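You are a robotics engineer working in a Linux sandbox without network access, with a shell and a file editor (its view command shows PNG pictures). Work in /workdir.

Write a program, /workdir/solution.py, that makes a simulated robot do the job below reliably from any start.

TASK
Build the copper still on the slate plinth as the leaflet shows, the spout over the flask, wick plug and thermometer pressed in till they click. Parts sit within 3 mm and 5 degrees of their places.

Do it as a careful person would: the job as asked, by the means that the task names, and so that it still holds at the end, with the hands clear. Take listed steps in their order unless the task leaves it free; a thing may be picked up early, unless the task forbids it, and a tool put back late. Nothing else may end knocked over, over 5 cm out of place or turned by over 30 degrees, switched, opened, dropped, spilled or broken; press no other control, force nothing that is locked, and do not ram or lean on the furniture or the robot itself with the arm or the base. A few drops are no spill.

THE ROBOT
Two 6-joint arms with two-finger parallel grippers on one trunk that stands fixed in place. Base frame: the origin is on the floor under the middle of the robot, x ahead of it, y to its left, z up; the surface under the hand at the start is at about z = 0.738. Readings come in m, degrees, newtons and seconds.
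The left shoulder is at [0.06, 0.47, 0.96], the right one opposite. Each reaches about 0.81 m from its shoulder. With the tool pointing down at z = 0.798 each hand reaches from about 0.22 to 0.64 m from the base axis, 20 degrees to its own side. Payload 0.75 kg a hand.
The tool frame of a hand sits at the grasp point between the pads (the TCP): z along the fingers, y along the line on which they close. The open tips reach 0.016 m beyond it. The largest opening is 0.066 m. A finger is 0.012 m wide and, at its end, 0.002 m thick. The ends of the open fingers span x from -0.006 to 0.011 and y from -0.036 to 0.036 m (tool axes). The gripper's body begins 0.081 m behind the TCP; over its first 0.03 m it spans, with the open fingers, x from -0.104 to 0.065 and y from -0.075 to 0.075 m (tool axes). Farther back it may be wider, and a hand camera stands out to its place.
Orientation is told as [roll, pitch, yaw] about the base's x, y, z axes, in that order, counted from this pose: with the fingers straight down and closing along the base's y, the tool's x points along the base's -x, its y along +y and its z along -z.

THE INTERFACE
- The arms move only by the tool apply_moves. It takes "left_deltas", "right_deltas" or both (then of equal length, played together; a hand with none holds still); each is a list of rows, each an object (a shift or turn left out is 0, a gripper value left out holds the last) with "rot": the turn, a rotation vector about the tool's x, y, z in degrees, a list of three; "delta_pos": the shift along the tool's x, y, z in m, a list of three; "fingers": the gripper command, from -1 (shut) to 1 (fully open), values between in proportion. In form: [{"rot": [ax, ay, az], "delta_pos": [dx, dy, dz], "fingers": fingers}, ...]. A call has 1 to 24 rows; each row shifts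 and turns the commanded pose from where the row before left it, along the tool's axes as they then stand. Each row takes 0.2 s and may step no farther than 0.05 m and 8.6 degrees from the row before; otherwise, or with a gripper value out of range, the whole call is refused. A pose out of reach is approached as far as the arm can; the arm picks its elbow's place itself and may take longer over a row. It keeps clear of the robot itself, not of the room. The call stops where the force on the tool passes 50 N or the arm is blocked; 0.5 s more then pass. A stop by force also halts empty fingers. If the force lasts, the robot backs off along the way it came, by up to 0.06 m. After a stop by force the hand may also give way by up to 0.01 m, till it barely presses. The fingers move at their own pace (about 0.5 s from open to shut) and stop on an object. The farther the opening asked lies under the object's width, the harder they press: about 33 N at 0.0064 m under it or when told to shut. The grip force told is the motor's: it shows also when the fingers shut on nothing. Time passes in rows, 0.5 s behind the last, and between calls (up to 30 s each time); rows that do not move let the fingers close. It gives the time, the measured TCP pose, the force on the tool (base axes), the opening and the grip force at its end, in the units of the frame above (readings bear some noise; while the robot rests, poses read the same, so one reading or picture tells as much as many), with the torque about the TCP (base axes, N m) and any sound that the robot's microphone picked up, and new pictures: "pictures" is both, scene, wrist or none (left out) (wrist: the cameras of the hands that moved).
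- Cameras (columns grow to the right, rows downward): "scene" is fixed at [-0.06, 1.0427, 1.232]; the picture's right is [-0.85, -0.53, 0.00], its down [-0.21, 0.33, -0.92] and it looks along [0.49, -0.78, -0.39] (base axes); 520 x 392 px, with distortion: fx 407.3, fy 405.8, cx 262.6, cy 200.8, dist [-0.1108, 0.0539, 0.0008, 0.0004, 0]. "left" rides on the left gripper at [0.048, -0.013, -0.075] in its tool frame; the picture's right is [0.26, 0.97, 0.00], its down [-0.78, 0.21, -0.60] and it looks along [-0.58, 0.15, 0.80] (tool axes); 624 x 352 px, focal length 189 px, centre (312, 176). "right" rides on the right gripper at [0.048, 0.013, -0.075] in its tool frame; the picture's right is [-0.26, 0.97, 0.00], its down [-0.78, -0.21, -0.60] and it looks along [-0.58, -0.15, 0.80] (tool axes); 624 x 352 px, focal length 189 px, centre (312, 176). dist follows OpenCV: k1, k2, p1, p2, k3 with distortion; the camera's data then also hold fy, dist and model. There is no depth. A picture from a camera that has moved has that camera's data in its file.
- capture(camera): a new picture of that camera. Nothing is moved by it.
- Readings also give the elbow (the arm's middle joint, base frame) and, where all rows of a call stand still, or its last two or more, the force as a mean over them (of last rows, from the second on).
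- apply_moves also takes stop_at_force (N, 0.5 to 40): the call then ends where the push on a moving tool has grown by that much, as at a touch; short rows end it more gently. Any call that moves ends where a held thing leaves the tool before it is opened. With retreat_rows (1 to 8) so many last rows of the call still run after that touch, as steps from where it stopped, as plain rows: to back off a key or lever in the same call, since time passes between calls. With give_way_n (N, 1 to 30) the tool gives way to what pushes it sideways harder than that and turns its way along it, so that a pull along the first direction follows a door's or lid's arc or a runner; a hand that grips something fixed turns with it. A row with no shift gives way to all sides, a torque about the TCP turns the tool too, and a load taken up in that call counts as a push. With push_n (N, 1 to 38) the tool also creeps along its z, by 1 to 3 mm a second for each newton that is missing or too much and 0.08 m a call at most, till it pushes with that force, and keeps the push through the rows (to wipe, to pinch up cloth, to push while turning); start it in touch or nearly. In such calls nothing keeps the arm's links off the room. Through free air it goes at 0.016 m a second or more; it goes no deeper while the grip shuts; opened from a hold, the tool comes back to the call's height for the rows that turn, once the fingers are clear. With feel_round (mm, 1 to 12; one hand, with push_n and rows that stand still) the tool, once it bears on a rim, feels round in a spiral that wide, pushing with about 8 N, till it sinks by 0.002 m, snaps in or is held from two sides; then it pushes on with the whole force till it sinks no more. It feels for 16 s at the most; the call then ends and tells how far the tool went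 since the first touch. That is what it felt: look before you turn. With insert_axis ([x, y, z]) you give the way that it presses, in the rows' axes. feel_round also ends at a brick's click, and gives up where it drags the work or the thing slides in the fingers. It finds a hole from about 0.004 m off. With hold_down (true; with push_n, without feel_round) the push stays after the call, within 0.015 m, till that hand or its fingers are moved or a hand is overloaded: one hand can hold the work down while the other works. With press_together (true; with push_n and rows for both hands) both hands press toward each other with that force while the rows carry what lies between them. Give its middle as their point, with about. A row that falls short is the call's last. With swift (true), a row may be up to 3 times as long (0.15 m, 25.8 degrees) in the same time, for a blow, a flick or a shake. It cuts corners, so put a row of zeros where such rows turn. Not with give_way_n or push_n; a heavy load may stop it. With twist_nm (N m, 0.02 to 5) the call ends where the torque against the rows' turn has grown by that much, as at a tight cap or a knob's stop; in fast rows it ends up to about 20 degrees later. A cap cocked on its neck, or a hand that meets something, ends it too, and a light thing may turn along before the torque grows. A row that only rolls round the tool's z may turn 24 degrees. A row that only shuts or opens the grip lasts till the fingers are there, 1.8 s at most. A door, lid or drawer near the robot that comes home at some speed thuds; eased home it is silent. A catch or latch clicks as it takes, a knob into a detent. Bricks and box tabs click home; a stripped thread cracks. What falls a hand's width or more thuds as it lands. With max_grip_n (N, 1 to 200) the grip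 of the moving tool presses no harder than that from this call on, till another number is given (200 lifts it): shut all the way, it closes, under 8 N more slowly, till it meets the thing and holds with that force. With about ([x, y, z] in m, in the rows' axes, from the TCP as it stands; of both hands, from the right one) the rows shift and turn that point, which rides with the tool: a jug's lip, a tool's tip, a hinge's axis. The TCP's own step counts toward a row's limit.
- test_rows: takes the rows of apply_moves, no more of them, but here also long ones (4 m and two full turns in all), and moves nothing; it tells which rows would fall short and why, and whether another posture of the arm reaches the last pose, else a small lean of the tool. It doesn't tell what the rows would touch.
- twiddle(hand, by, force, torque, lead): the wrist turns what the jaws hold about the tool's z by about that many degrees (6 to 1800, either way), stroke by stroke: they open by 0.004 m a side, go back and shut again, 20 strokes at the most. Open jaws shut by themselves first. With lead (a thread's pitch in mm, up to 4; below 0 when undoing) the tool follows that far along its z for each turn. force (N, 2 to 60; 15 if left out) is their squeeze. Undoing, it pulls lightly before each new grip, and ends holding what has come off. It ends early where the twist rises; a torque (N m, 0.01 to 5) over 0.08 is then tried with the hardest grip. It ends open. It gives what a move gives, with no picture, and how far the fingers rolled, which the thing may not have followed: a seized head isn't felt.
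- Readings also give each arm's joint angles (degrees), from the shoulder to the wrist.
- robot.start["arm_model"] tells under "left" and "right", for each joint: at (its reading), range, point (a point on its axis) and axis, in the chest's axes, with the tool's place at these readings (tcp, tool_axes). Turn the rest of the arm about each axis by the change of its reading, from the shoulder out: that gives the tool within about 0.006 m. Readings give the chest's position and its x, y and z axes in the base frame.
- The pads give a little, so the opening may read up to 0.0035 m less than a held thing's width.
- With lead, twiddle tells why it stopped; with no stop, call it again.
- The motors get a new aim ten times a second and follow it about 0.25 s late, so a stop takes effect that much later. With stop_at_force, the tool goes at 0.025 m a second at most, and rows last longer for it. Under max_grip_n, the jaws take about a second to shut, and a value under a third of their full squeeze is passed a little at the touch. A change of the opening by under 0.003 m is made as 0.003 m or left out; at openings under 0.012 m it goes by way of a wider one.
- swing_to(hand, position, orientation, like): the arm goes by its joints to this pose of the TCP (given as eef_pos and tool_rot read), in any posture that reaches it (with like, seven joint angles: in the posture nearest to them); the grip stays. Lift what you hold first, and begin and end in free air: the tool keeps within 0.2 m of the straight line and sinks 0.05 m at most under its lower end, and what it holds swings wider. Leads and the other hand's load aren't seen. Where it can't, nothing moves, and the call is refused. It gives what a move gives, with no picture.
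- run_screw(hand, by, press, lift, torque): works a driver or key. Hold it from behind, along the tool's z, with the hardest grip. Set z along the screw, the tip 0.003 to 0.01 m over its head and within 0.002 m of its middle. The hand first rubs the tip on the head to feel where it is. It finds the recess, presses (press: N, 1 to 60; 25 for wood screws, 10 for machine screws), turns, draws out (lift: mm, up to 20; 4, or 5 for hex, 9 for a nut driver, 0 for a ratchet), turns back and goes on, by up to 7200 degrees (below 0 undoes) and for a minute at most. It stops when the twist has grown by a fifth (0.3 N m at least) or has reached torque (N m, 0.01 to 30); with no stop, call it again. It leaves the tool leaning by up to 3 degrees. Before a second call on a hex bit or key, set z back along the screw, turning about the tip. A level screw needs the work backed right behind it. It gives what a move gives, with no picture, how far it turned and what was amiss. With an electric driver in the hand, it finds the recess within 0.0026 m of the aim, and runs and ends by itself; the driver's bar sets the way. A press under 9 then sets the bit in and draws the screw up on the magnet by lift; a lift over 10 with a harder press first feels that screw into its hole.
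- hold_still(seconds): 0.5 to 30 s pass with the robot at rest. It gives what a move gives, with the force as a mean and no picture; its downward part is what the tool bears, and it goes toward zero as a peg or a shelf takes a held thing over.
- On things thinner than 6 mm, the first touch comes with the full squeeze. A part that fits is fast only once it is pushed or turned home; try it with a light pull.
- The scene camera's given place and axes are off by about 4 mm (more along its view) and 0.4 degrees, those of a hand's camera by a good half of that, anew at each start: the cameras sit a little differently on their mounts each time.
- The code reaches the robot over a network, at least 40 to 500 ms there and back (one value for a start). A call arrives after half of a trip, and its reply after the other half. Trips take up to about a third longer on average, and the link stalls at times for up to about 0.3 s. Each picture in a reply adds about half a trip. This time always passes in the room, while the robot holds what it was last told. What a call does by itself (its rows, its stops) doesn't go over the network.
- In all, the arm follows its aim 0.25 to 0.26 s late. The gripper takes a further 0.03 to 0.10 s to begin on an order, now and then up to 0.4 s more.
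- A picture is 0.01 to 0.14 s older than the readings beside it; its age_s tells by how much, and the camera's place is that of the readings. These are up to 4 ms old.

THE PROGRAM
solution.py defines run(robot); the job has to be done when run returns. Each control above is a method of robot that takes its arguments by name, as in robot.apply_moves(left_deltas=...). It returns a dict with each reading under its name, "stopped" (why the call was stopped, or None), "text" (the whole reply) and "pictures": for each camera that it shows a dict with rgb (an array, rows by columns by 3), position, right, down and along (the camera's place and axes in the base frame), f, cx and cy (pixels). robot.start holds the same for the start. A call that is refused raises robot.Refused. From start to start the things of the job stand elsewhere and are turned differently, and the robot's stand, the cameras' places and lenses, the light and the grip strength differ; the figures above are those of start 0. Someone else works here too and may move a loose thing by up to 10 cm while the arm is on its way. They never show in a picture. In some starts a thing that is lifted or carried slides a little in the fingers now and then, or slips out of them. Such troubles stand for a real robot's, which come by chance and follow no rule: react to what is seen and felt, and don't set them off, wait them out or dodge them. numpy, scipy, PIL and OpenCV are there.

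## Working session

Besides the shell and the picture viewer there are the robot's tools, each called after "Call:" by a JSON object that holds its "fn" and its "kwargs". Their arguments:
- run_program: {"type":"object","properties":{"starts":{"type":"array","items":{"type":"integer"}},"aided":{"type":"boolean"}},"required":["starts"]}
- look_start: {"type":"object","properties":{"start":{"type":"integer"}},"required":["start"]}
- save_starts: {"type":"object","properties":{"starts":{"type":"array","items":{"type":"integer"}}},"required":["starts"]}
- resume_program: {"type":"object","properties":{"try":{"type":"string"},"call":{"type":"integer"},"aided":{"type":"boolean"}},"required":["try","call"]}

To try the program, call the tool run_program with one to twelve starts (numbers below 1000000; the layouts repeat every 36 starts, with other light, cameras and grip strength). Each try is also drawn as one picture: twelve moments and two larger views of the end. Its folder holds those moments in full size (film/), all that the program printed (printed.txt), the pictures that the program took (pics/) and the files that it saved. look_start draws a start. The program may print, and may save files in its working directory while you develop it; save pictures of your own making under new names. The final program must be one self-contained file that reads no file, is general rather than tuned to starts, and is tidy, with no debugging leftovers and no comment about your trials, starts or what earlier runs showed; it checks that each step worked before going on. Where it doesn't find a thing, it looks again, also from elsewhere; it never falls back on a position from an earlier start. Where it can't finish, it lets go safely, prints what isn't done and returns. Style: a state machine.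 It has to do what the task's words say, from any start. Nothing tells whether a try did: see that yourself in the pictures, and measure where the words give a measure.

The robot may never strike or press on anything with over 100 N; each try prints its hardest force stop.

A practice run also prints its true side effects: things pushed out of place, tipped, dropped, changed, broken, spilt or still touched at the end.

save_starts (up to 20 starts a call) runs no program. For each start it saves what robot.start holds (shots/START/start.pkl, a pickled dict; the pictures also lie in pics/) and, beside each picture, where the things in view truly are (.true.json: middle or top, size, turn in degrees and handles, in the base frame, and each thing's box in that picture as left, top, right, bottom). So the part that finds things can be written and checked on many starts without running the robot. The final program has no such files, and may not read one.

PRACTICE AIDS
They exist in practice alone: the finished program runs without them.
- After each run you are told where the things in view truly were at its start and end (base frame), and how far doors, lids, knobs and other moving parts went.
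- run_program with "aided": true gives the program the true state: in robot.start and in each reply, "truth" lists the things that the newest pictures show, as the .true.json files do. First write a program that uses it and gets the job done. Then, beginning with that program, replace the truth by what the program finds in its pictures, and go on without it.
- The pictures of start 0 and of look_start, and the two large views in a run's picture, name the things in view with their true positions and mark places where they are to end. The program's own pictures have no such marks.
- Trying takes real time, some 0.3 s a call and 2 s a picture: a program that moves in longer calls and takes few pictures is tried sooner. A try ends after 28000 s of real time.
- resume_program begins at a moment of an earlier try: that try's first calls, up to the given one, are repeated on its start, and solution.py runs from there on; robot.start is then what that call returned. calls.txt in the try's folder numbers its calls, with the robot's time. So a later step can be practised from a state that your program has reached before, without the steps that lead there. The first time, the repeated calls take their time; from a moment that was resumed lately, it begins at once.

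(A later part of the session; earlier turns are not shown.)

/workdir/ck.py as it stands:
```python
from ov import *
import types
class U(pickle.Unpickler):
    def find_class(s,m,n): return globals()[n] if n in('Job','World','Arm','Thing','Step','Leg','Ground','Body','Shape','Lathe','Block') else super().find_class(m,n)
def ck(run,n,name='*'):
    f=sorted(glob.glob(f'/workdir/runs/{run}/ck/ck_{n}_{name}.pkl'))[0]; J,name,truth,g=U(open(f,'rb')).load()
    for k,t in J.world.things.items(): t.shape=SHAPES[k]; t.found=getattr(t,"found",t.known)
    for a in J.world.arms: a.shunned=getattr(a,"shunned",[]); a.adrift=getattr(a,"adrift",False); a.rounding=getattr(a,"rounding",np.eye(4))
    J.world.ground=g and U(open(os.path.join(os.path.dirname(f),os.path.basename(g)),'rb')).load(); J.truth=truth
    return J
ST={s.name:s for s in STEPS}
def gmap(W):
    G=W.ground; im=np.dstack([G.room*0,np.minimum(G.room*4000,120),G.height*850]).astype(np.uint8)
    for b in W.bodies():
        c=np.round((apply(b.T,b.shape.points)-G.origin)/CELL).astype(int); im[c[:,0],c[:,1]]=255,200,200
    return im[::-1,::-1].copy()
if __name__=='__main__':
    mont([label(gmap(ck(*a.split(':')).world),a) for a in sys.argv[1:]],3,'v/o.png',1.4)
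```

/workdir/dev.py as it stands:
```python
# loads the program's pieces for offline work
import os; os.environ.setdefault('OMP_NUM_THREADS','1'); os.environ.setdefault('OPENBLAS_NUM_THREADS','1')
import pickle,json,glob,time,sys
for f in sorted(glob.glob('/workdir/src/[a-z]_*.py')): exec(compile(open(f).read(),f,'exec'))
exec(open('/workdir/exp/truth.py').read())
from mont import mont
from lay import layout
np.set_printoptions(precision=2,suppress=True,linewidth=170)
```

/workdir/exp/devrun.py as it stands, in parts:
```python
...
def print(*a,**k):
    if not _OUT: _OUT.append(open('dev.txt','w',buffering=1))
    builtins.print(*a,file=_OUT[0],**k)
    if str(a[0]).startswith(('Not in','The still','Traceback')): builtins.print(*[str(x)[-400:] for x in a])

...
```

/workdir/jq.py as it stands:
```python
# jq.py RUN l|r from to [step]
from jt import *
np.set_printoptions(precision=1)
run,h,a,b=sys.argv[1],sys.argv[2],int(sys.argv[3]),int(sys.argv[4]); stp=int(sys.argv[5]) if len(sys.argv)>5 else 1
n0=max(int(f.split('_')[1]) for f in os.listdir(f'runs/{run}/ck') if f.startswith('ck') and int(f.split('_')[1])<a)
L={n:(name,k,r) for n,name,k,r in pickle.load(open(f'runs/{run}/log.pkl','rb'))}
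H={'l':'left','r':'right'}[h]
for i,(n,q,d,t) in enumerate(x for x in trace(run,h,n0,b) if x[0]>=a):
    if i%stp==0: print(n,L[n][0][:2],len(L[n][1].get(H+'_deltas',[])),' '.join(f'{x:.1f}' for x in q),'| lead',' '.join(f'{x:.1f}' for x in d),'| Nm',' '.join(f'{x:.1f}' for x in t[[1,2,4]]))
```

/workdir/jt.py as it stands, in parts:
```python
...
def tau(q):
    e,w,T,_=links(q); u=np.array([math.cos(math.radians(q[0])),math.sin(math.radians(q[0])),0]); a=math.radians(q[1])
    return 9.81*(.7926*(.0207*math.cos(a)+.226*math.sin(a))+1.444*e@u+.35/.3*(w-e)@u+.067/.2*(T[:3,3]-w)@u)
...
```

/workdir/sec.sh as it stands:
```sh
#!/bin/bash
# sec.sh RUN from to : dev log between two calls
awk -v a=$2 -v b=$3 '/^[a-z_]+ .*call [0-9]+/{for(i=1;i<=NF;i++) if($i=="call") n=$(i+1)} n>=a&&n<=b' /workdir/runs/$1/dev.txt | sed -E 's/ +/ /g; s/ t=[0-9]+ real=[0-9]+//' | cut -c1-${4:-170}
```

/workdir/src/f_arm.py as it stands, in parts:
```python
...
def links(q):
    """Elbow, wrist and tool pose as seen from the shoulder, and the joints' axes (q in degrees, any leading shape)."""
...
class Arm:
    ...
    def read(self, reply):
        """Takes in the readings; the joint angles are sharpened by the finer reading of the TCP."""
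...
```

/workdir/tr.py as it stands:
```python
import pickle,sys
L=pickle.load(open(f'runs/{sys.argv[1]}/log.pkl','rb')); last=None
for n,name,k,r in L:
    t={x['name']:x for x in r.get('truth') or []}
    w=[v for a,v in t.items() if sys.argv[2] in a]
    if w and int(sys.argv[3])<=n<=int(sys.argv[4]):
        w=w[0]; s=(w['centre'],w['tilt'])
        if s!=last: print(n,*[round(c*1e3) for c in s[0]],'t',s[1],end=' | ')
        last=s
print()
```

Call:
{"fn": "run_program", "kwargs": {"starts": [208,147,136,151,158], "aided": true}}

```text
start 208: the program ran to its end; ended at 2229 s after 1429 calls; force stops 0; side effects: none; picture: runs/046_start208/film.png
truly, at the start (base frame, m): slate plinth middle [0.647, -0.176, 0.761], turned 142.0 degrees; brass burner middle [0.422, -0.199, 0.761], turned 125.0 degrees; black stove ring middle [0.436, -0.056, 0.776], turned -7.0 degrees; copper boiler middle [0.495, 0.079, 0.787], turned -149.0 degrees; brass sieve middle [0.347, -0.016, 0.765], turned 53.0 degrees; copper column middle [0.403, 0.204, 0.772], turned -99.0 degrees; onion dome middle [0.613, 0.051, 0.779], turned 2.0 degrees; wooden pillar middle [0.378, -0.499, 0.788], turned 74.0 degrees; copper cooler middle [0.309, -0.398, 0.789], turned -178.0 degrees; cooling coil middle [0.349, -0.175, 0.794], turned -96.0 degrees; receiving flask middle [0.457, -0.402, 0.778], turned -21.0 degrees; swan neck pipe middle [0.645, -0.434, 0.8], turned -95.0 degrees; wick plug middle [0.289, -0.245, 0.757], turned -134.0 degrees; round thermometer middle [0.437, -0.311, 0.761], turned -107.0 degrees; pipe holder middle [0.62, -0.432, 0.78], turned -95.0 degrees; knurled spindle middle [0.481, 0.39, 0.798], turned -93.0 degrees
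truly, at the end (base frame, m): slate plinth middle [0.606, -0.173, 0.761], turned 131.0 degrees; brass burner middle [0.661, -0.237, 0.781], turned 59.0 degrees; black stove ring middle [0.662, -0.238, 0.796], turned -32.0 degrees; copper boiler middle [0.662, -0.237, 0.857], turned -166.0 degrees; copper column middle [0.662, -0.237, 0.912], turned -160.0 degrees; onion dome middle [0.662, -0.237, 0.959], turned -18.0 degrees; wooden pillar middle [0.583, -0.147, 0.808], turned 113.0 degrees; copper cooler middle [0.568, -0.13, 0.883], turned 131.0 degrees; cooling coil middle [0.582, -0.147, 0.9], turned -171.0 degrees; receiving flask middle [0.536, -0.09, 0.798], turned 26.0 degrees; swan neck pipe middle [0.622, -0.193, 0.978], turned 133.0 degrees; round thermometer middle [0.662, -0.236, 1.02], turned -34.0 degrees; black thumb nut middle [0.4, 0.479, 0.764], turned -93.0 degrees; black hand wheel middle [0.397, 0.401, 0.763], turned -93.0 degrees; black thumb nut middle [0.403, 0.544, 0.764], turned -93.0 degrees; knurled spindle middle [0.481, 0.39, 0.798], turned -93.0 degrees
The still is built.
VERDICT pipe 1.0 z-0.5 t0 y2;

start 147: the program ran to its end; ended at 1761 s after 1066 calls; force stops 0; side effects: none; picture: runs/046_start147/film.png
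truly, at the start (base frame, m): slate plinth middle [0.627, -0.101, 0.748], turned 12.0 degrees; brass burner middle [0.564, 0.164, 0.749], turned 154.0 degrees; black stove ring middle [0.382, -0.036, 0.764], turned -109.0 degrees; copper boiler middle [0.486, 0.277, 0.775], turned 123.0 degrees; brass sieve middle [0.304, 0.08, 0.752], turned 146.0 degrees; copper column middle [0.443, 0.131, 0.76], turned -9.0 degrees; onion dome middle [0.325, 0.228, 0.767], turned 170.0 degrees; wooden pillar middle [0.378, -0.273, 0.776], turned -18.0 degrees; copper cooler middle [0.289, -0.425, 0.776], turned -119.0 degrees; cooling coil middle [0.387, -0.133, 0.782], turned 47.0 degrees; receiving flask middle [0.408, -0.371, 0.766], turned -174.0 degrees; swan neck pipe middle [0.569, -0.349, 0.788], turned -64.0 degrees; wick plug middle [0.55, -0.466, 0.752], turned 78.0 degrees; round thermometer middle [0.415, -0.486, 0.748], turned -60.0 degrees; pipe holder middle [0.546, -0.361, 0.768], turned -64.0 degrees
truly, at the end (base frame, m): slate plinth middle [0.592, -0.122, 0.748], turned -16.0 degrees; brass burner middle [0.511, -0.099, 0.769], turned 101.0 degrees; black stove ring middle [0.51, -0.099, 0.784], turned -123.0 degrees; copper boiler middle [0.511, -0.099, 0.845], turned 161.0 degrees; copper column middle [0.511, -0.098, 0.9], turned 37.0 degrees; onion dome middle [0.511, -0.099, 0.947], turned -125.0 degrees; wooden pillar middle [0.626, -0.131, 0.796], turned 64.0 degrees; copper cooler middle [0.648, -0.137, 0.87], turned -15.0 degrees; cooling coil middle [0.627, -0.129, 0.887], turned -13.0 degrees; receiving flask middle [0.696, -0.151, 0.786], turned 107.0 degrees; swan neck pipe middle [0.569, -0.113, 0.966], turned -15.0 degrees; round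 thermometer middle [0.512, -0.098, 1.008], turned 79.0 degrees; knurled spindle middle [0.433, 0.476, 0.785], turned -91.0 degrees; black hand wheel middle [0.348, 0.484, 0.751], turned -91.0 degrees; black thumb nut middle [0.349, 0.562, 0.752], turned -91.0 degrees; brass spacer middle [0.434, 0.551, 0.765], turned -91.0 degrees
The still is built.
VERDICT coil 3.0 z0.8 t0 y0;

start 136: the program ran to its end; ended at 2103 s after 1038 calls; force stops 0; side effects: none; picture: runs/046_start136/film.png
truly, at the start (base frame, m): slate plinth middle [0.647, -0.176, 0.761], turned 142.0 degrees; brass burner middle [0.422, -0.199, 0.761], turned 125.0 degrees; black stove ring middle [0.436, -0.056, 0.776], turned -7.0 degrees; copper boiler middle [0.495, 0.079, 0.787], turned -149.0 degrees; brass sieve middle [0.347, -0.016, 0.765], turned 53.0 degrees; copper column middle [0.403, 0.204, 0.772], turned -99.0 degrees; onion dome middle [0.613, 0.051, 0.779], turned 2.0 degrees; wooden pillar middle [0.378, -0.499, 0.788], turned 74.0 degrees; copper cooler middle [0.309, -0.398, 0.789], turned -178.0 degrees; cooling coil middle [0.349, -0.175, 0.794], turned -96.0 degrees; receiving flask middle [0.457, -0.402, 0.778], turned -21.0 degrees; swan neck pipe middle [0.645, -0.434, 0.8], turned -95.0 degrees; wick plug middle [0.288, -0.245, 0.757], turned -134.0 degrees; round thermometer middle [0.437, -0.311, 0.761], turned -107.0 degrees; knurled spindle middle [0.481, 0.39, 0.798], turned -93.0 degrees; black hand wheel middle [0.397, 0.401, 0.763], turned -93.0 degrees
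truly, at the end (base frame, m): slate plinth middle [0.61, -0.183, 0.761], turned 130.0 degrees; brass burner middle [0.664, -0.249, 0.781], turned 54.0 degrees; black stove ring middle [0.663, -0.248, 0.796], turned -34.0 degrees; copper boiler middle [0.664, -0.248, 0.857], turned -180.0 degrees; copper column middle [0.664, -0.248, 0.912], turned -145.0 degrees; onion dome middle [0.664, -0.248, 0.959], turned 0.0 degrees; wooden pillar middle [0.587, -0.156, 0.808], turned 109.0 degrees; copper cooler middle [0.572, -0.139, 0.883], turned 130.0 degrees; cooling coil middle [0.587, -0.156, 0.9], turned -51.0 degrees; receiving flask middle [0.541, -0.1, 0.798], turned 6.0 degrees; swan neck pipe middle [0.625, -0.202, 0.978], turned 130.0 degrees; round thermometer middle [0.664, -0.247, 1.02], turned -35.0 degrees; black thumb nut middle [0.4, 0.479, 0.764], turned -93.0 degrees; black hand wheel middle [0.397, 0.401, 0.763], turned -93.0 degrees; black thumb nut middle [0.403, 0.544, 0.764], turned -93.0 degrees; knurled spindle middle [0.481, 0.39, 0.798], turned -93.0 degrees
The still is built.
VERDICT

start 151: the program ran to its end; ended at 982 s after 534 calls; force stops 0; side effects: none; picture: runs/046_start151/film.png
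truly, at the start (base frame, m): slate plinth middle [0.494, 0.022, 0.759], turned 86.0 degrees; brass burner middle [0.342, 0.085, 0.759], turned -8.0 degrees; black stove ring middle [0.636, 0.022, 0.774], turned -132.0 degrees; copper boiler middle [0.593, 0.241, 0.785], turned 78.0 degrees; brass sieve middle [0.386, 0.278, 0.763], turned -62.0 degrees; copper column middle [0.577, 0.359, 0.77], turned -59.0 degrees; onion dome middle [0.345, 0.376, 0.777], turned -41.0 degrees; wooden pillar middle [0.325, -0.017, 0.786], turned 133.0 degrees; copper cooler middle [0.321, -0.421, 0.787], turned -16.0 degrees; cooling coil middle [0.38, -0.26, 0.792], turned 60.0 degrees; receiving flask middle [0.617, -0.466, 0.776], turned 133.0 degrees; swan neck pipe middle [0.507, -0.338, 0.798], turned -94.0 degrees; wick plug middle [0.637, -0.258, 0.755], turned -176.0 degrees; round thermometer middle [0.598, -0.198, 0.759], turned 49.0 degrees; pipe holder middle [0.482, -0.336, 0.778], turned -94.0 degrees; knurled spindle middle [0.508, 0.495, 0.796], turned -96.0 degrees
truly, at the end (base frame, m): slate plinth middle [0.494, 0.022, 0.759], turned 86.0 degrees; brass burner middle [0.487, -0.063, 0.779], turned -27.0 degrees; black stove ring middle [0.646, -0.005, 0.776], turned -103.0 degrees; copper boiler middle [0.593, 0.241, 0.785], turned 78.0 degrees; brass sieve middle [0.386, 0.278, 0.763], turned -62.0 degrees; copper column middle [0.577, 0.359, 0.77], turned -59.0 degrees; onion dome middle [0.345, 0.376, 0.777], turned -41.0 degrees; wooden pillar middle [0.497, 0.057, 0.806], turned 151.0 degrees; copper cooler middle [0.321, -0.421, 0.787], turned -16.0 degrees; cooling coil middle [0.38, -0.26, 0.792], turned 60.0 degrees; receiving flask middle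 [0.503, 0.13, 0.796], turned -148.0 degrees; swan neck pipe middle [0.507, -0.338, 0.798], turned -94.0 degrees; wick plug middle [0.487, -0.063, 0.798], turned 146.0 degrees; round thermometer middle [0.598, -0.198, 0.759], turned 49.0 degrees; black hand wheel middle [0.424, 0.511, 0.761], turned -96.0 degrees; knurled spindle middle [0.508, 0.495, 0.796], turned -96.0 degrees
truly, parts that move: light switch rocker turns from -7 (shut) to 7 (open) degrees: 7 at the start, 7 to 7 on the way, 7 at the end
Not in place: stove, boiler, sieve, column, dome, cooler, coil, pipe, thermometer
VERDICT stove 154.3 z10.5 t90 y0; boiler 321.4 z-70.5 t0 y-0; sieve 355.8 z-130.0 t0 y-0; column 431.1 z-140.5 t0 y-0; dome 461.5 z-180.5 t0 y-0; cooler 511.2 z-94.2 t0 y-102; coil 337.6 z-105.2 t0 y-0; pipe 217.1 z-178.5 t0 y-180; thermometer 174.3 z-259.5 t0 y-0;

start 158: the program ran to its end; ended at 1542 s after 919 calls; force stops 0; side effects: none; picture: runs/046_start158/film.png
truly, at the start (base frame, m): slate plinth middle [0.499, -0.14, 0.745], turned -2.0 degrees; brass burner middle [0.277, -0.031, 0.746], turned 101.0 degrees; black stove ring middle [0.451, 0.178, 0.761], turned 119.0 degrees; copper boiler middle [0.548, 0.355, 0.772], turned 136.0 degrees; brass sieve middle [0.373, 0.091, 0.749], turned 145.0 degrees; copper column middle [0.392, 0.382, 0.757], turned -80.0 degrees; onion dome middle [0.56, 0.162, 0.764], turned 6.0 degrees; wooden pillar middle [0.382, -0.265, 0.773], turned 148.0 degrees; copper cooler middle [0.307, -0.405, 0.773], turned -89.0 degrees; cooling coil middle [0.398, -0.45, 0.779], turned 134.0 degrees; receiving flask middle [0.414, -0.348, 0.763], turned -119.0 degrees; swan neck pipe middle [0.559, -0.369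, 0.785], turned -95.0 degrees; wick plug middle [0.622, -0.384, 0.741], turned 143.0 degrees; round thermometer middle [0.314, -0.187, 0.745], turned 178.0 degrees; pipe holder middle [0.534, -0.368, 0.765], turned -95.0 degrees
truly, at the end (base frame, m): slate plinth middle [0.499, -0.14, 0.745], turned -2.0 degrees; brass burner middle [0.414, -0.137, 0.766], turned 81.0 degrees; black stove ring middle [0.415, -0.137, 0.781], turned 36.0 degrees; copper boiler middle [0.415, -0.138, 0.842], turned 45.0 degrees; copper column middle [0.415, -0.137, 0.897], turned 137.0 degrees; onion dome middle [0.415, -0.137, 0.944], turned 30.0 degrees; wooden pillar middle [0.534, -0.142, 0.793], turned 151.0 degrees; copper cooler middle [0.556, -0.143, 0.867], turned -2.0 degrees; cooling coil middle [0.534, -0.141, 0.884], turned 48.0 degrees; receiving flask middle [0.607, -0.143, 0.783], turned -169.0 degrees; swan neck pipe middle [0.474, -0.139, 0.962], turned -2.0 degrees; round thermometer middle [0.415, -0.136, 1.004], turned 173.0 degrees; knurled spindle middle [0.465, 0.492, 0.782], turned -92.0 degrees; black hand wheel middle [0.38, 0.503, 0.748], turned -92.0 degrees; black thumb nut middle [0.383, 0.581, 0.749], turned -92.0 degrees; brass spacer middle [0.468, 0.567, 0.762], turned -92.0 degrees
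The still is built.
VERDICT
```

```bash
cd /workdir && ./ds.sh 046_start208 046_start147 046_start136 046_start151 046_start158
```

```text
== 046_start208
surv@8 no-pipe no-flas no-wick insp@52 insp@59 | plin@66R>tc3 | burn@96Rc2 | flas@148Rc1 | pill@196Rc1 | wick@241R>tc8 | wick@271Rc5 snap313 t3 s0.0 p0.3 e0.5 push@318 | stov@340Rc3 | boil@402Rc3 <TROUBLE 424 carry the right arm fell short (stopped in row 11 (right h> surv@428 | boil@475Rc3 <TROUBLE 488 carry the right arm fell short (stopped in row 11 (right h> put_@488 <TROUBLE 491 carry the right arm fell short (stopped in row 18 (right h> surv@495 | boil@541Rc2 <TROUBLE 555 lift the right arm fell short (stopped in row 7 (right han> surv@559 | boil@605Rc2 retr@640 t0 s1.1 p1.6 e2.5 | siev@671Rc2 t0 s1.4 p2.3 e2.1 | colu@732L>tc4 | colu@759Rc2 | dome@819L>tc6 <TROUBLE 826 grasp the dome is not where it was> surv@828 | dome@873L>tc6 | dome@903Rc3 | cool@947Rc4 <TROUBLE 963 lift the right arm fell short (stopped in row 6 (right han> surv@967 | cool@1012Rc4 | coil@1057Rc2 | pipe@1117R>hc8 retr@1162 retr@1173 retr@1190 retr@1213 stray pipe [6.1 0.8 2.4] 6 | pipe@1250Rc5 | ther@1304Rc3 t2 s0.8z5 p1.7 e1.8 push@1352 snap1376 stray thermometer [2.2 1. 1. ] 8 t0 s0.8 p2.4 e1.9 push@1384 t0 s0.8 p1.7 e4.2 push@1404 t0 s0.8 p1.1 e4.0 <The still is built.> <VERDICT pipe 1.0 z-0.5 t0 y2;>
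== 046_start147
surv@8 no-wick insp@52 | plin@58R>tc5 | plin@87R>tc1 | burn@117L>tc3 | burn@149Rc1 | flas@202Rc4 | pill@250Rc2 | wick@308Rc5 snap351 t1 s1.0 p0.9 e0.6 push@356 | stov@378Rc2 | boil@423Lc4 <TROUBLE 438 lift the left arm fell short (stopped in row 6 (left hand)> surv@442 | boil@486Lc4 | siev@540Rc1 | colu@593Lc4 | dome@649Lc4 | cool@702Rc5 | coil@755Rc3 <TROUBLE 766 lift the right arm fell short (stopped in row 6 (right han> surv@770 stray coil [-2.8 -0.5 20. ] 4 | coil@816Rc3 t0 s2.2 p2.6 e0.8 | pipe@872Rc3 <TROUBLE 885 lift the right arm fell short (stopped in row 4 (right han> surv@889 | pipe@935Rc3 | ther@988Rc2 t2 s0.7z5 p1.8 e1.4 push@1037 snap1054 <The still is built.> <VERDICT coil 3.0 z0.8 t0 y0;>
== 046_start136
surv@8 no-pipe no-wick insp@52 | plin@59R>tc3 | burn@89Rc2 | flas@134Rc1 | pill@184Rc1 | wick@231R>tc8 | wick@259Rc5 snap301 t1 s0.0 p0.9 e0.7 push@306 t1 s0.0 p1.1 e0.6 | stov@332Rc3 | boil@376Rc3 | siev@433Rc2 stray sieve [-2.4 -0.7 2.9] 1 t0 s1.0 p2.8 e0.7 | siev@484Rc2 | colu@535L>tc4 | colu@563Rc2 | dome@621L>tc6 | dome@654Rc2 | cool@702Rc4 | coil@746Rc2 | pipe@798R>hc7 stray pipe [ 5.4 2.5 -1.8] 5 | pipe@858Rc4 | ther@912Rc3 t2 s1.0z5 p1.2 e0.8 push@961 snap981 stray thermometer [2.3 1.1 0.6] 8 push@989 t0 s0.1 p1.3 e3.2 push@1008 t0 s1.0 p1.3 e3.0 <The still is built.> <VERDICT>
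== 046_start151
surv@8 no-wick insp@52 | burn@60Rc2 | flas@106R>tc3 | flas@137Lc1 | pill@194Lc1 | wick@245R>tc8 stray wick [ 0.4 1.2 -2.5] 0 | wick@275Lc5 snap325 t1 s0.0 p0.8 e0.5 push@330 | stov@354Lc6 <TROUBLE 383 grasp the fingers missed the stove> surv@385 no-stov insp@431 <TROUBLE 440 choose no grip takes the stove to its place> surv@440 <TROUBLE 487 choose no grip takes the stove to its place> surv@487 <TROUBLE 531 choose no grip takes the stove to its place> <Not in place: stove, boiler, sieve, column, dome, cooler, coil, pipe, > <VERDICT stove 154.3 z10.5 t90 y0; boiler 321.4 z-70.5 t0 y-0; sieve 355.8 z-130.0 t0 y-0; column 431.1 z-140.5 t0 y-0; dome 461.5 z-180.5 t0 y-0; cooler 511.2 z-94.2 t0 y>
== 046_start158
surv@8 no-flas no-wick insp@52 insp@59 | burn@68Rc1 | flas@118Rc2 | pill@173Rc1 | wick@221R>tc8 | wick@253Rc5 t5 s1.4z3 p1.1 e1.5 push@302 snap319 stray wick [-1.5 0.5 -4.7] 8 push@328 t0 s0.0 p1.0 e2.7 push@357 t0 s0.0 p0.1 e2.7 | stov@381Lc5 | boil@430Lc3 | siev@482Rc2 retr@521 | colu@545Lc3 | dome@604Lc4 | cool@656Rc4 | coil@708Rc2 | pipe@773Rc2 | ther@838Rc1 t1 s1.2z6 p2.2 e2.8 push@886 snap908 t0 s1.0 p1.4 e2.4 <The still is built.> <VERDICT>
```

```bash
cd /workdir; ./sec.sh 046_start151 354 385 200 | head -24; python tr.py 046_start151 stove 354 390; grep -h "STOPPED" runs/046_start208/dev.txt runs/046_start147/dev.txt | cut -c1-80; python jq.py 046_start151 l 360 383 2
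```

```text
choose wick call 354
approach stove call 354 left onto=plinth risk=0 cost=6.4 q=[-38. 66. 42. 0. 26. -0.]
 travel r 1 -> [ 0. -46. 125. -0. 70. 1.] off [ 0.3 -1.3 -0.1 -0.4 0.1 0.5]
 travel l 1 -> [-38. 62. 42. 0. 30. 0.] off [ 0. 0. 0.3 -0.2 -0.2 0.3]
 look 360 l 0.2s stov(0.43,363,4) stov(0.42,375,1) | err vs plin [ 2. -0.3 0.6] tilt 0.2/[0]
grasp stove call 360
 look 362 l 0.1s stov(0.41,353,4) | err vs plin [ 1.9 -0.3 0.6] tilt 0.2/[0]
 settle 7x [ 0. -1. 2.2] [-0.3 -0.7 0.3]
 settle 12x [ 5. -8.4 21.1] [-1. -1. -0.1]
TROUBLE 383 grasp the fingers missed the stove
recover stove call 383
survey stove call 385
 travel l 1 -> [ -9. -29. 135. 0. 72. 7.] off [ 0.2 -1.7 0.1 0.1 -0.5 1. ]
 travel l 1 -> [ -9. 1. 109. 0. 72. 5.] off [-0.2 1.4 0.3 0.1 -0.1 -1.1]
 travel l 1 -> [-8. 18. 85. -0. 68. 6.] off [ 0.1 0.5 0.3 -0. 0.1 0. ]
 travel l 1 -> [-30. 28. 70. 0. 68. -15.] off [-0.2 -0.1 0.4 0.1 0.6 -0.1]
 travel l 1 -> [-45. 38. 56. -0. 58. -30.] off [-0. 0.3 -0.4 -0.1 0.2 0.2]
 travel l 1 -> [-55. 33. 61. 0. 75. -40.] off [-0.1 0.9 -0.5 0.2 0.3 -0.1]
 travel l 1 -> [-39. 15. 89. -0. 76. -25.] off [ 0.2 -0.1 0.3 -0.2 -0.6 -0.3]
 travel l 1 -> [-64. 21. 80. -0. 73. -49.] off [ 0. -0.1 0.4 -0. -0.8 0.1]
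 travel l 1 -> [-56. 3. 104. 0. 72. -41.] off [ 0.1 0.3 -0.9 0. 0. 0.2]
 travel l 1 -> [-41. -16. 125. -0. 71. -26.] off [-0.3 -0.9 0.4 -0.1 0.1 -0.4]
 travel l 1 -> [ -0. -46. 125. 0. 70. -0.] off [-0.3 -0.6 0.1 0.3 -0.2 -0.1]
 travel r 1 -> [ 9. -29. 134. 0. 74. -6.] off [-0.2 -0.4 0.1 0.5 -0.3 -0.6]
354 636 22 774 t 0 | 363 635 20 774 t 0 | 364 633 16 774 t 0 | 365 632 15 774 t 0 | 370 630 10 777 t 6 | 371 631 11 776 t 4 | 372 631 11 776 t 3 | 373 630 11 776 t 4 | 374 631 11 776 t 3 | 375 631 11 775 t 3 | 376 631 11 775 t 2 | 377 630 11 775 t 3 | 379 630 11 776 t 4 | 380 617 2 777 t 85 | 381 626 6 776 t 87 | 382 631 5 777 t 84 | 383 647 0 779 t 82 | 384 638 -29 775 t 90 | 385 645 -4 775 t 90 | 387 646 -5 776 t 90 | 
  STOPPED 424 stopped in row 11 (right hand): the arm was blocked; the commanded
  STOPPED 488 stopped in row 11 (right hand): the arm was blocked; the commanded
  STOPPED 491 stopped in row 18 (right hand): the arm was blocked; the commanded
  STOPPED 555 stopped in row 7 (right hand): the held thing left the tool; the c
  STOPPED 963 stopped in row 6 (right hand): the held thing left the tool; the c
  STOPPED 438 stopped in row 6 (left hand): the held thing left the tool; the co
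  STOPPED 766 stopped in row 6 (right hand): the held thing left the tool; the c
  STOPPED 885 stopped in row 4 (right hand): the held thing left the tool; the c
360 ap 1 -38.1 61.7 42.2 -0.1 28.4 -1.2 | lead 0.2 -0.6 -0.8 -0.2 -0.4 0.4 | Nm 0.1 1.1 0.9
362 ap 1 -37.6 63.3 42.2 1.0 27.2 -2.0 | lead 0.3 -0.9 0.1 -0.5 -0.7 0.4 | Nm -0.8 0.1 0.4
364 ap 2 -37.9 63.4 42.1 -0.1 27.5 -1.0 | lead -0.4 -1.5 -0.4 0.6 -0.3 -0.6 | Nm 0.0 -0.4 -0.3
366 ap 2 -37.9 63.4 42.2 -0.9 27.6 -0.7 | lead 0.1 -1.8 -0.5 -0.0 -0.3 0.2 | Nm 0.8 0.9 0.5
368 ap 2 -37.9 63.3 41.4 -0.6 27.8 -0.5 | lead 0.1 -2.2 0.1 -0.5 -0.8 0.5 | Nm -0.1 -1.0 -0.8
370 ap 3 -38.3 64.6 42.4 -0.2 24.1 -2.1 | lead -0.2 0.0 -0.2 0.2 -0.1 0.6 | Nm -3.5 -2.0 -0.6
372 ap 2 -38.3 65.0 41.5 1.7 24.6 -4.1 | lead 0.2 0.6 0.4 -0.1 0.3 2.1 | Nm -8.4 -4.1 -1.0
374 ap 2 -38.2 64.4 43.2 1.4 22.9 -3.2 | lead 0.1 1.0 0.4 0.3 0.7 2.1 | Nm -8.7 -4.5 -1.3
376 ap 2 -38.0 64.8 42.1 0.8 24.0 -3.0 | lead 0.1 1.5 0.9 0.1 0.6 3.0 | Nm -11.8 -6.1 -1.7
378 ap 2 -38.0 64.6 42.7 -0.6 23.5 -1.6 | lead 0.0 1.9 1.0 0.2 0.8 3.7 | Nm -13.4 -7.7 -2.5
380 ap 2 -38.4 67.3 43.8 -0.4 24.4 2.5 | lead 0.5 0.2 -0.2 0.4 0.9 0.1 | Nm -6.0 -3.4 -1.3
382 ap 5 -37.8 65.8 45.4 0.3 22.7 -1.3 | lead -0.2 -2.5 -0.8 -0.0 -0.2 -0.3 | Nm 1.7 0.3 -0.1
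```

```bash
cd /workdir && python ov.py 046_start151 stove 130 2 360 362; python tr.py 046_start208 dome 815 830; cat > z.py <<'EOF'
import pickle,glob,numpy as np
# moves of things that no hand is near: the other person's
for run in sorted(glob.glob('runs/0[34][0-9]_*')):
    try: L=pickle.load(open(run+'/log.pkl','rb'))
    except Exception: continue
    last={}; held={'left':False,'right':False}; since=0; o=[]
    for n,name,k,r in L:
        for h in held:
            f=[x['fingers'] for x in k.get(h+'_deltas',[]) if 'fingers' in x]
            if f: held[h]=f[-1]==-1
        since=0 if any(held.values()) else since+1
        for t in r.get('truth') or []:
            c=np.array(t['centre']); p=last.get(t['name']); last[t['name']]=(n,c)
            if p and since>3 and n-p[0]<since-2 and np.linalg.norm(c-p[1])>.0032 and not any(w in t['name'] for w in('nut','spacer')):
                d=min(np.linalg.norm(c-r[h+'_eef_pos']) for h in held)
                o.append(f"{t['name'].split()[1][:4]}@{n}({n-p[0]}):{np.linalg.norm((c-p[1])[:2])*1e3:.0f},d{d*1e3:.0f}")
    o=[x for x in o if not x.split(':')[1].startswith(('0,','1,','2,'))]
    if o: print(run[5:],*o[:7])
EOF
python z.py
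```

```text
815 613 51 779 t 0 | 825 607 43 779 t 0 | 828 606 43 779 t 0 | 
031_start104 stov@595(1):4,d26
031_start81 boil@579(1):73,d127
033_start93 coil@1255(1):3,d182 cool@1258(1):4,d211 coil@1258(1):5,d183 neck@1258(1):5,d81 ther@1258(1):3,d7 colu@1259(1):4,d121 dome@1259(1):3,d74
036_start87 plug@54(1):75,d104
036_start90 flas@106(1):56,d89
036_start92 colu@587(1):85,d112 colu@588(1):10,d167
037_start96 boil@401(1):86,d122 boil@402(1):11,d130
037_start98 ther@728(1):65,d79 ther@729(1):33,d108
039_start107 stov@333(1):95,d115
039_start126 cool@670(1):55,d94
039_start130 stov@401(1):59,d88 stov@402(1):37,d117
041_start140 plug@55(1):95,d119
046_start151 stov@364(1):4,d50 stov@370(1):5,d40 stov@380(1):16,d22 stov@381(1):10,d25 stov@382(1):5,d23
046_start208 dome@825(1):10,d50
```

View /workdir/v/o.png

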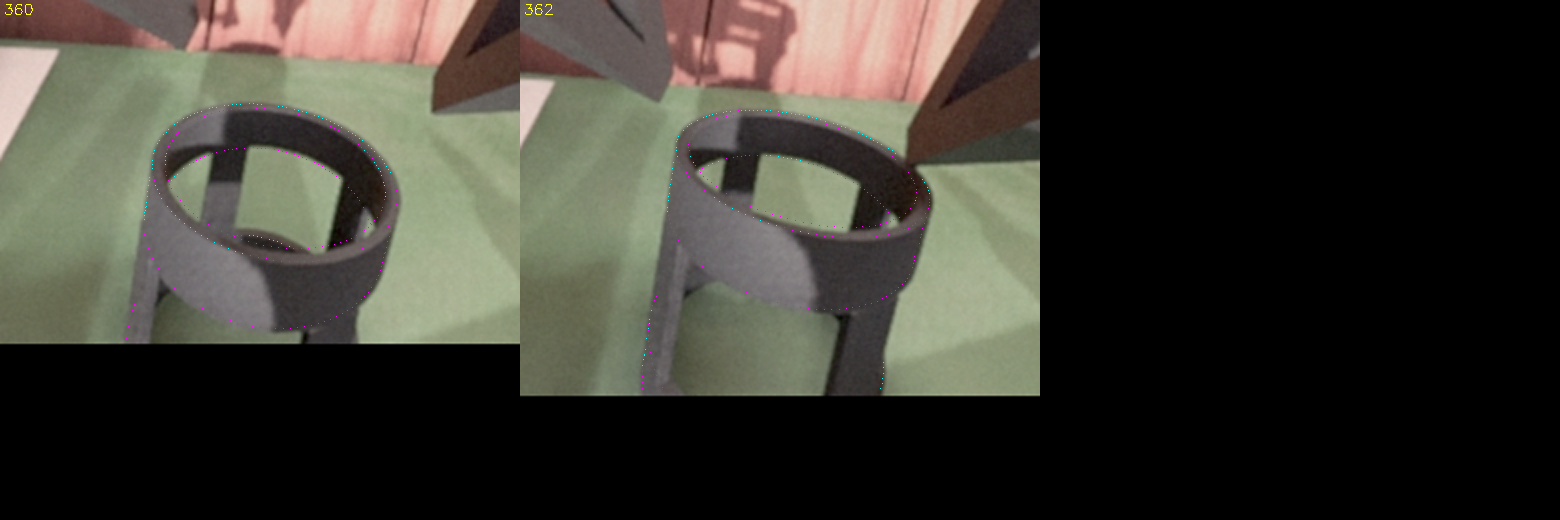

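```bash
cd /workdir && cat > z.py <<'EOF'
import pickle,glob,numpy as np,re
O=[]
for run in sorted(glob.glob('runs/03[679]_*')+glob.glob('runs/04[16]_*')):
    L={n:(name,k,r) for n,name,k,r in pickle.load(open(run+'/log.pkl','rb'))}
    T=open(run+'/dev.txt').read().split('\n')
    for i,l in enumerate(T):
        if l.startswith('grasp') and 'settle' in T[i+2] and 'settle' in T[i+3]:
            n0=int(l.split()[3]); a=int(T[i+2].split()[1][:-1]); b=int(T[i+3].split()[1][:-1]); n=n0+2+a+1
            h='left' if 'left_deltas' in L[n][1] else 'right'; p=lambda n:np.array(L[n][2][h+'_eef_pos'])*1e3
            m=np.array([float(x) for x in re.findall(r'\[([^\]]*)\]',T[i+3])[0].split()]); d=p(n)-p(n+b)-m
            O.append((d[2],np.hypot(*d[:2]),p(n-1)[2]-p(n+b)[2]-m[2],L[n][2][h+'_ft_force'][2],b,run[9:]+l.split()[1][:4]))
O.sort(); A=np.array([o[:5] for o in O]); print(len(O),np.percentile(A,[1,5,50,95,99],axis=0).round(1).T)
for o in O[-5:]: print(np.round(o[:5],1),o[5])
EOF
python z.py; ./sec.sh 046_start208 420 428 200 | head -9; python jq.py 046_start208 r 420 425;  python jq.py 046_start208 r 486 492; ./sec.sh 046_start208 615 622 200 | head -9; python jq.py 046_start208 r 617 622
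```

```text
373 [[-0.8  0.3  2.2  4.5  6.1]
 [ 0.1  0.2  1.   3.   4.3]
 [15.8 17.2 22.7 37.6 40.6]
 [ 0.6  0.9  1.7  2.7  3.2]
 [ 0.   1.   2.   4.   6. ]]
[ 6.   6.4 20.4  2.7  2. ] start87wick
[ 6.3  2.9 22.6  2.   4. ] start124burn
[ 6.4  3.4 23.9  1.7  3. ] start107boil
[ 7.5  5.4 20.9  1.3  3. ] start130ther
[13.2  4.3 23.4  5.  12. ] start151stov
lift boiler call 421
 look 423 r 0.1s boil(0.56,296,1) boil(0.56,299,0) | err vs plin [-1.8 0.4 0.5] tilt 2.3/[2]
carry boiler call 423
 STOPPED 424 stopped in row 11 (right hand): the arm was blocked; the commanded pose is now the measured one []
TROUBLE 424 carry the right arm fell short (stopped in row 11 (right hand): the arm was blocked; the commanded pose is now the measured one)
recover boiler call 424
survey boiler call 428
 travel r 1 -> [ 0. -48. 125. -1. 69. 0.] off [ 0.2 -2.6 0.4 -0.8 -0.5 0.3]
 travel l 1 -> [ -9. -27. 134. 0. 73. 6.] off [ 0.2 -0. -0.5 0.2 0. 0. ]
420 ap 3 52.0 60.5 42.7 -1.1 40.9 1.9 | lead -0.0 -1.6 0.5 -0.2 -0.9 0.1 | Nm -0.5 -1.2 -0.8
421 ap 1 51.9 60.4 43.3 -1.0 40.1 1.3 | lead 0.0 -1.6 -0.1 -0.3 -0.1 0.7 | Nm -3.0 -3.2 -1.8
422 ap 8 51.9 60.0 42.0 -1.1 44.6 1.4 | lead -0.1 -4.9 -1.2 -0.1 -0.0 0.0 | Nm 5.1 1.4 -0.7
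423 ap 1 51.9 60.0 42.0 -1.1 44.6 1.4 | lead -0.1 -4.8 -1.2 -0.1 -0.0 0.0 | Nm 4.8 0.3 -1.6
424 ap 24 45.8 60.0 41.1 -0.6 49.4 1.9 | lead -16.7 -18.6 -2.9 -0.4 12.1 -0.2 | Nm -2.1 -2.4 -1.4
425 sw 0 45.9 60.0 41.1 -0.7 49.4 2.0 | lead -0.0 -0.0 0.0 0.1 0.0 -0.1 | Nm -3.6 -2.1 -0.6
486 ap 1 41.7 57.4 46.2 19.0 48.0 -33.8 | lead 0.0 -3.7 -1.0 0.2 -0.1 0.1 | Nm 4.1 1.5 -0.4
487 ap 4 41.7 56.7 25.0 14.4 69.8 -25.5 | lead 0.0 -3.5 -1.1 0.3 0.2 0.1 | Nm 3.3 1.4 -0.2
488 ap 24 33.0 56.6 36.6 16.2 63.3 -28.6 | lead -16.5 -18.3 22.3 4.5 -15.0 -6.7 | Nm 2.6 2.6 1.5
489 sw 0 33.2 57.5 37.1 16.3 63.7 -28.8 | lead -0.2 -0.9 -0.4 -0.1 -0.4 0.2 | Nm 0.8 0.2 -0.2
490 ap 2 33.2 57.4 29.3 15.2 70.5 -26.2 | lead -0.1 -0.9 -2.2 0.3 0.7 0.2 | Nm 3.5 2.9 1.6
491 ap 24 42.3 53.5 53.1 17.1 50.2 -28.1 | lead 5.9 -13.4 15.2 1.8 -14.6 -1.5 | Nm 2.5 2.8 1.5
492 sw 0 42.3 53.5 53.1 17.1 50.2 -28.4 | lead -0.0 -0.0 0.0 -0.0 0.0 0.3 | Nm -3.8 -1.9 -0.2
carry boiler call 616
 travel r 3 -> [ 24. 55. 30. -10. 75. 26.] off [-0. 1.5 -1.8 0.2 1.4 -0.2]
 look 620 r 0.3s boil(0.58,341,1) boil(0.58,339,0) stov(0.43,35,2) | err vs stov [-2.6 1.3 2.7] tilt 0.9/[1]
align boiler call 620
 travel l 1 -> [-46. 51. 47. -11. 32. 30.] off [ 0.2 0.8 -1.1 0.2 1.2 0.4]
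 look 623 l 0.2s stov(0.5,108,3) boil(0.61,92,3) boil(0.65,98,3) | err vs stov [-2.4 0.6 2.4] tilt 0.9/[1]
 settle 3x [ 0.2 -0.7 1.9] [-0.2 0.4 -0.2]
 look 628 r 0.3s boil(0.57,340,1) boil(0.57,344,0) stov(0.31,28,1) | err vs stov [-1.8 1.7 2.4] tilt 0.6/[1]
 look 629 l 0.2s boil(0.58,94,2) boil(0.58,95,2) stov(0.4,78,3) | err vs stov [-1.6 1.6 2.1] tilt 0.6/[1]
617 ap 6 50.6 51.9 39.3 -13.3 73.3 36.9 | lead -0.0 -3.1 -1.2 0.0 0.1 -0.2 | Nm 3.4 1.6 -0.2
618 ap 21 24.3 37.8 42.2 -10.8 79.6 27.2 | lead 0.3 -3.0 -0.1 -0.1 -0.1 -0.1 | Nm 2.3 -0.1 -1.5
619 ap 4 24.4 54.7 30.3 -10.9 75.2 27.8 | lead 0.2 -1.8 0.7 -0.5 -1.8 0.3 | Nm 3.2 3.4 2.4
620 ap 1 24.4 54.7 30.1 -10.9 75.2 27.8 | lead 0.2 -1.9 0.8 -0.5 -1.8 0.4 | Nm 2.6 2.9 2.2
```

```bash
cd /workdir && grep -n -A8 "def tau" jt.py; cat > z.py <<'EOF'
from jt import *
np.set_printoptions(precision=1)
for run in sorted(glob.glob('runs/03[679]_*')+glob.glob('runs/04[16]_*')):
    L={n:(name,k,r) for n,name,k,r in pickle.load(open(run+'/log.pkl','rb'))}
    T=open(run+'/dev.txt').read().split('\n'); o=[]
    for i,l in enumerate(T):
        if l.startswith('carry'):
            n=int(l.split()[3]); h='left' if 'left_deltas' in L[n][1] else 'right'; s=-1 if h=='left' else 1
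            Q=lambda n:np.array(L[n][2][h+'_joint angles'])[[0,1,3,4,5,6]]*[s,1,1,s,1,s]
            if l.split()[1]=='boiler' and tau(Q(n))>9.3: o.append(f"{h[0]}{n}:{tau(Q(n)):.2f},r{np.linalg.norm(links(Q(n))[2][:2,3]):.2f}"+('STALL' if 'blocked' in T[i+1] else ''))
    if o: print(run[9:],*o)
EOF
python z.py; python jq.py 046_start208 r 613 617; python jq.py 046_start136 r 388 398
```

```text
16:def tau(q):
17-    e,w,T,_=links(q); u=np.array([math.cos(math.radians(q[0])),math.sin(math.radians(q[0])),0]); a=math.radians(q[1])
18-    return 9.81*(.7926*(.0207*math.cos(a)+.226*math.sin(a))+1.444*e@u+.35/.3*(w-e)@u+.067/.2*(T[:3,3]-w)@u)
19-def alldata(pat):
20-  D=[]
21-  for run in [os.path.basename(f) for f in sorted(glob.glob(f'runs/{pat}')) if os.path.exists(f+'/ck/ck_0_begin.pkl')]:
22-    states=[l.split() for l in open(f'runs/{run}/dev.txt') if ' call ' in l and l[0]!=' ' and not l.startswith('T')]
23-    S=[(int(w[w.index('call')+1]),w[0],w[1]) for w in states]
24-    for h in 'lr':
start101 r406:9.43,r0.70
start130 r517:9.44,r0.69
start124 r397:9.52,r0.72
start136 r396:9.40,r0.70
start208 r423:9.43,r0.69STALL
613 ap 2 50.7 54.1 51.1 -16.4 55.9 42.3 | lead -0.0 -0.8 -0.4 0.5 -0.3 -0.4 | Nm 0.5 1.5 1.2
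614 ap 1 50.6 54.1 51.0 -16.0 56.0 41.9 | lead 0.0 -0.8 -0.3 0.1 -0.3 -0.0 | Nm -1.9 -1.5 -0.5
615 ap 6 50.6 53.8 48.7 -14.5 61.0 39.9 | lead -0.0 -3.2 -1.1 -0.3 0.0 0.2 | Nm 4.1 1.7 -0.3
616 ap 1 50.6 53.8 48.8 -14.5 61.0 39.9 | lead -0.0 -3.1 -1.1 -0.3 0.0 0.2 | Nm 4.0 1.7 -0.2
617 ap 6 50.6 51.9 39.3 -13.3 73.3 36.9 | lead -0.0 -3.1 -1.2 0.0 0.1 -0.2 | Nm 3.4 1.6 -0.2
388 ap 2 51.8 59.4 40.7 -0.6 44.7 1.3 | lead 0.2 -0.6 -0.4 0.1 -0.2 0.1 | Nm 0.6 1.4 1.0
389 ap 4 51.8 59.5 40.6 -0.2 44.8 1.2 | lead -0.1 -2.6 -0.4 0.1 -0.3 -0.2 | Nm 0.5 -0.9 -1.1
390 ap 2 51.8 59.5 40.2 -0.2 45.3 1.2 | lead -0.0 -2.8 -0.2 -0.1 -0.6 -0.2 | Nm 1.5 0.6 -0.1
391 ap 5 52.0 60.6 41.7 -1.1 42.1 1.7 | lead 0.2 -0.6 0.4 -0.0 -0.7 0.2 | Nm -1.5 -1.0 -0.3
392 ap 3 52.0 60.7 42.5 -1.1 41.2 1.7 | lead -0.0 -1.7 -0.0 0.3 -0.4 -0.0 | Nm -0.8 -1.6 -1.1
393 ap 2 52.0 60.6 42.5 -0.8 41.0 1.7 | lead -0.1 -1.6 -0.2 0.2 -0.5 0.0 | Nm 1.1 0.8 0.3
394 ap 1 51.9 60.6 42.6 -0.5 40.7 1.4 | lead -0.0 -1.6 -0.3 -0.2 -0.2 0.3 | Nm -0.6 -1.0 -0.7
395 ap 10 51.9 57.9 41.1 -0.5 45.1 1.3 | lead -0.1 -2.7 -1.2 0.0 0.0 0.1 | Nm 1.8 0.4 -0.4
396 ap 1 51.9 57.9 41.1 -0.5 45.1 1.3 | lead -0.1 -2.7 -1.2 0.0 0.0 0.1 | Nm 2.3 0.8 -0.2
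397 ap 24 29.5 42.2 49.6 -0.8 52.5 1.5 | lead -0.0 -2.7 -0.1 -0.2 -0.3 0.2 | Nm 0.8 -1.3 -1.6
398 ap 8 20.4 35.4 53.7 -1.3 54.8 1.9 | lead -0.1 -2.5 -0.5 0.2 0.3 -0.1 | Nm 0.4 -1.6 -1.6
```

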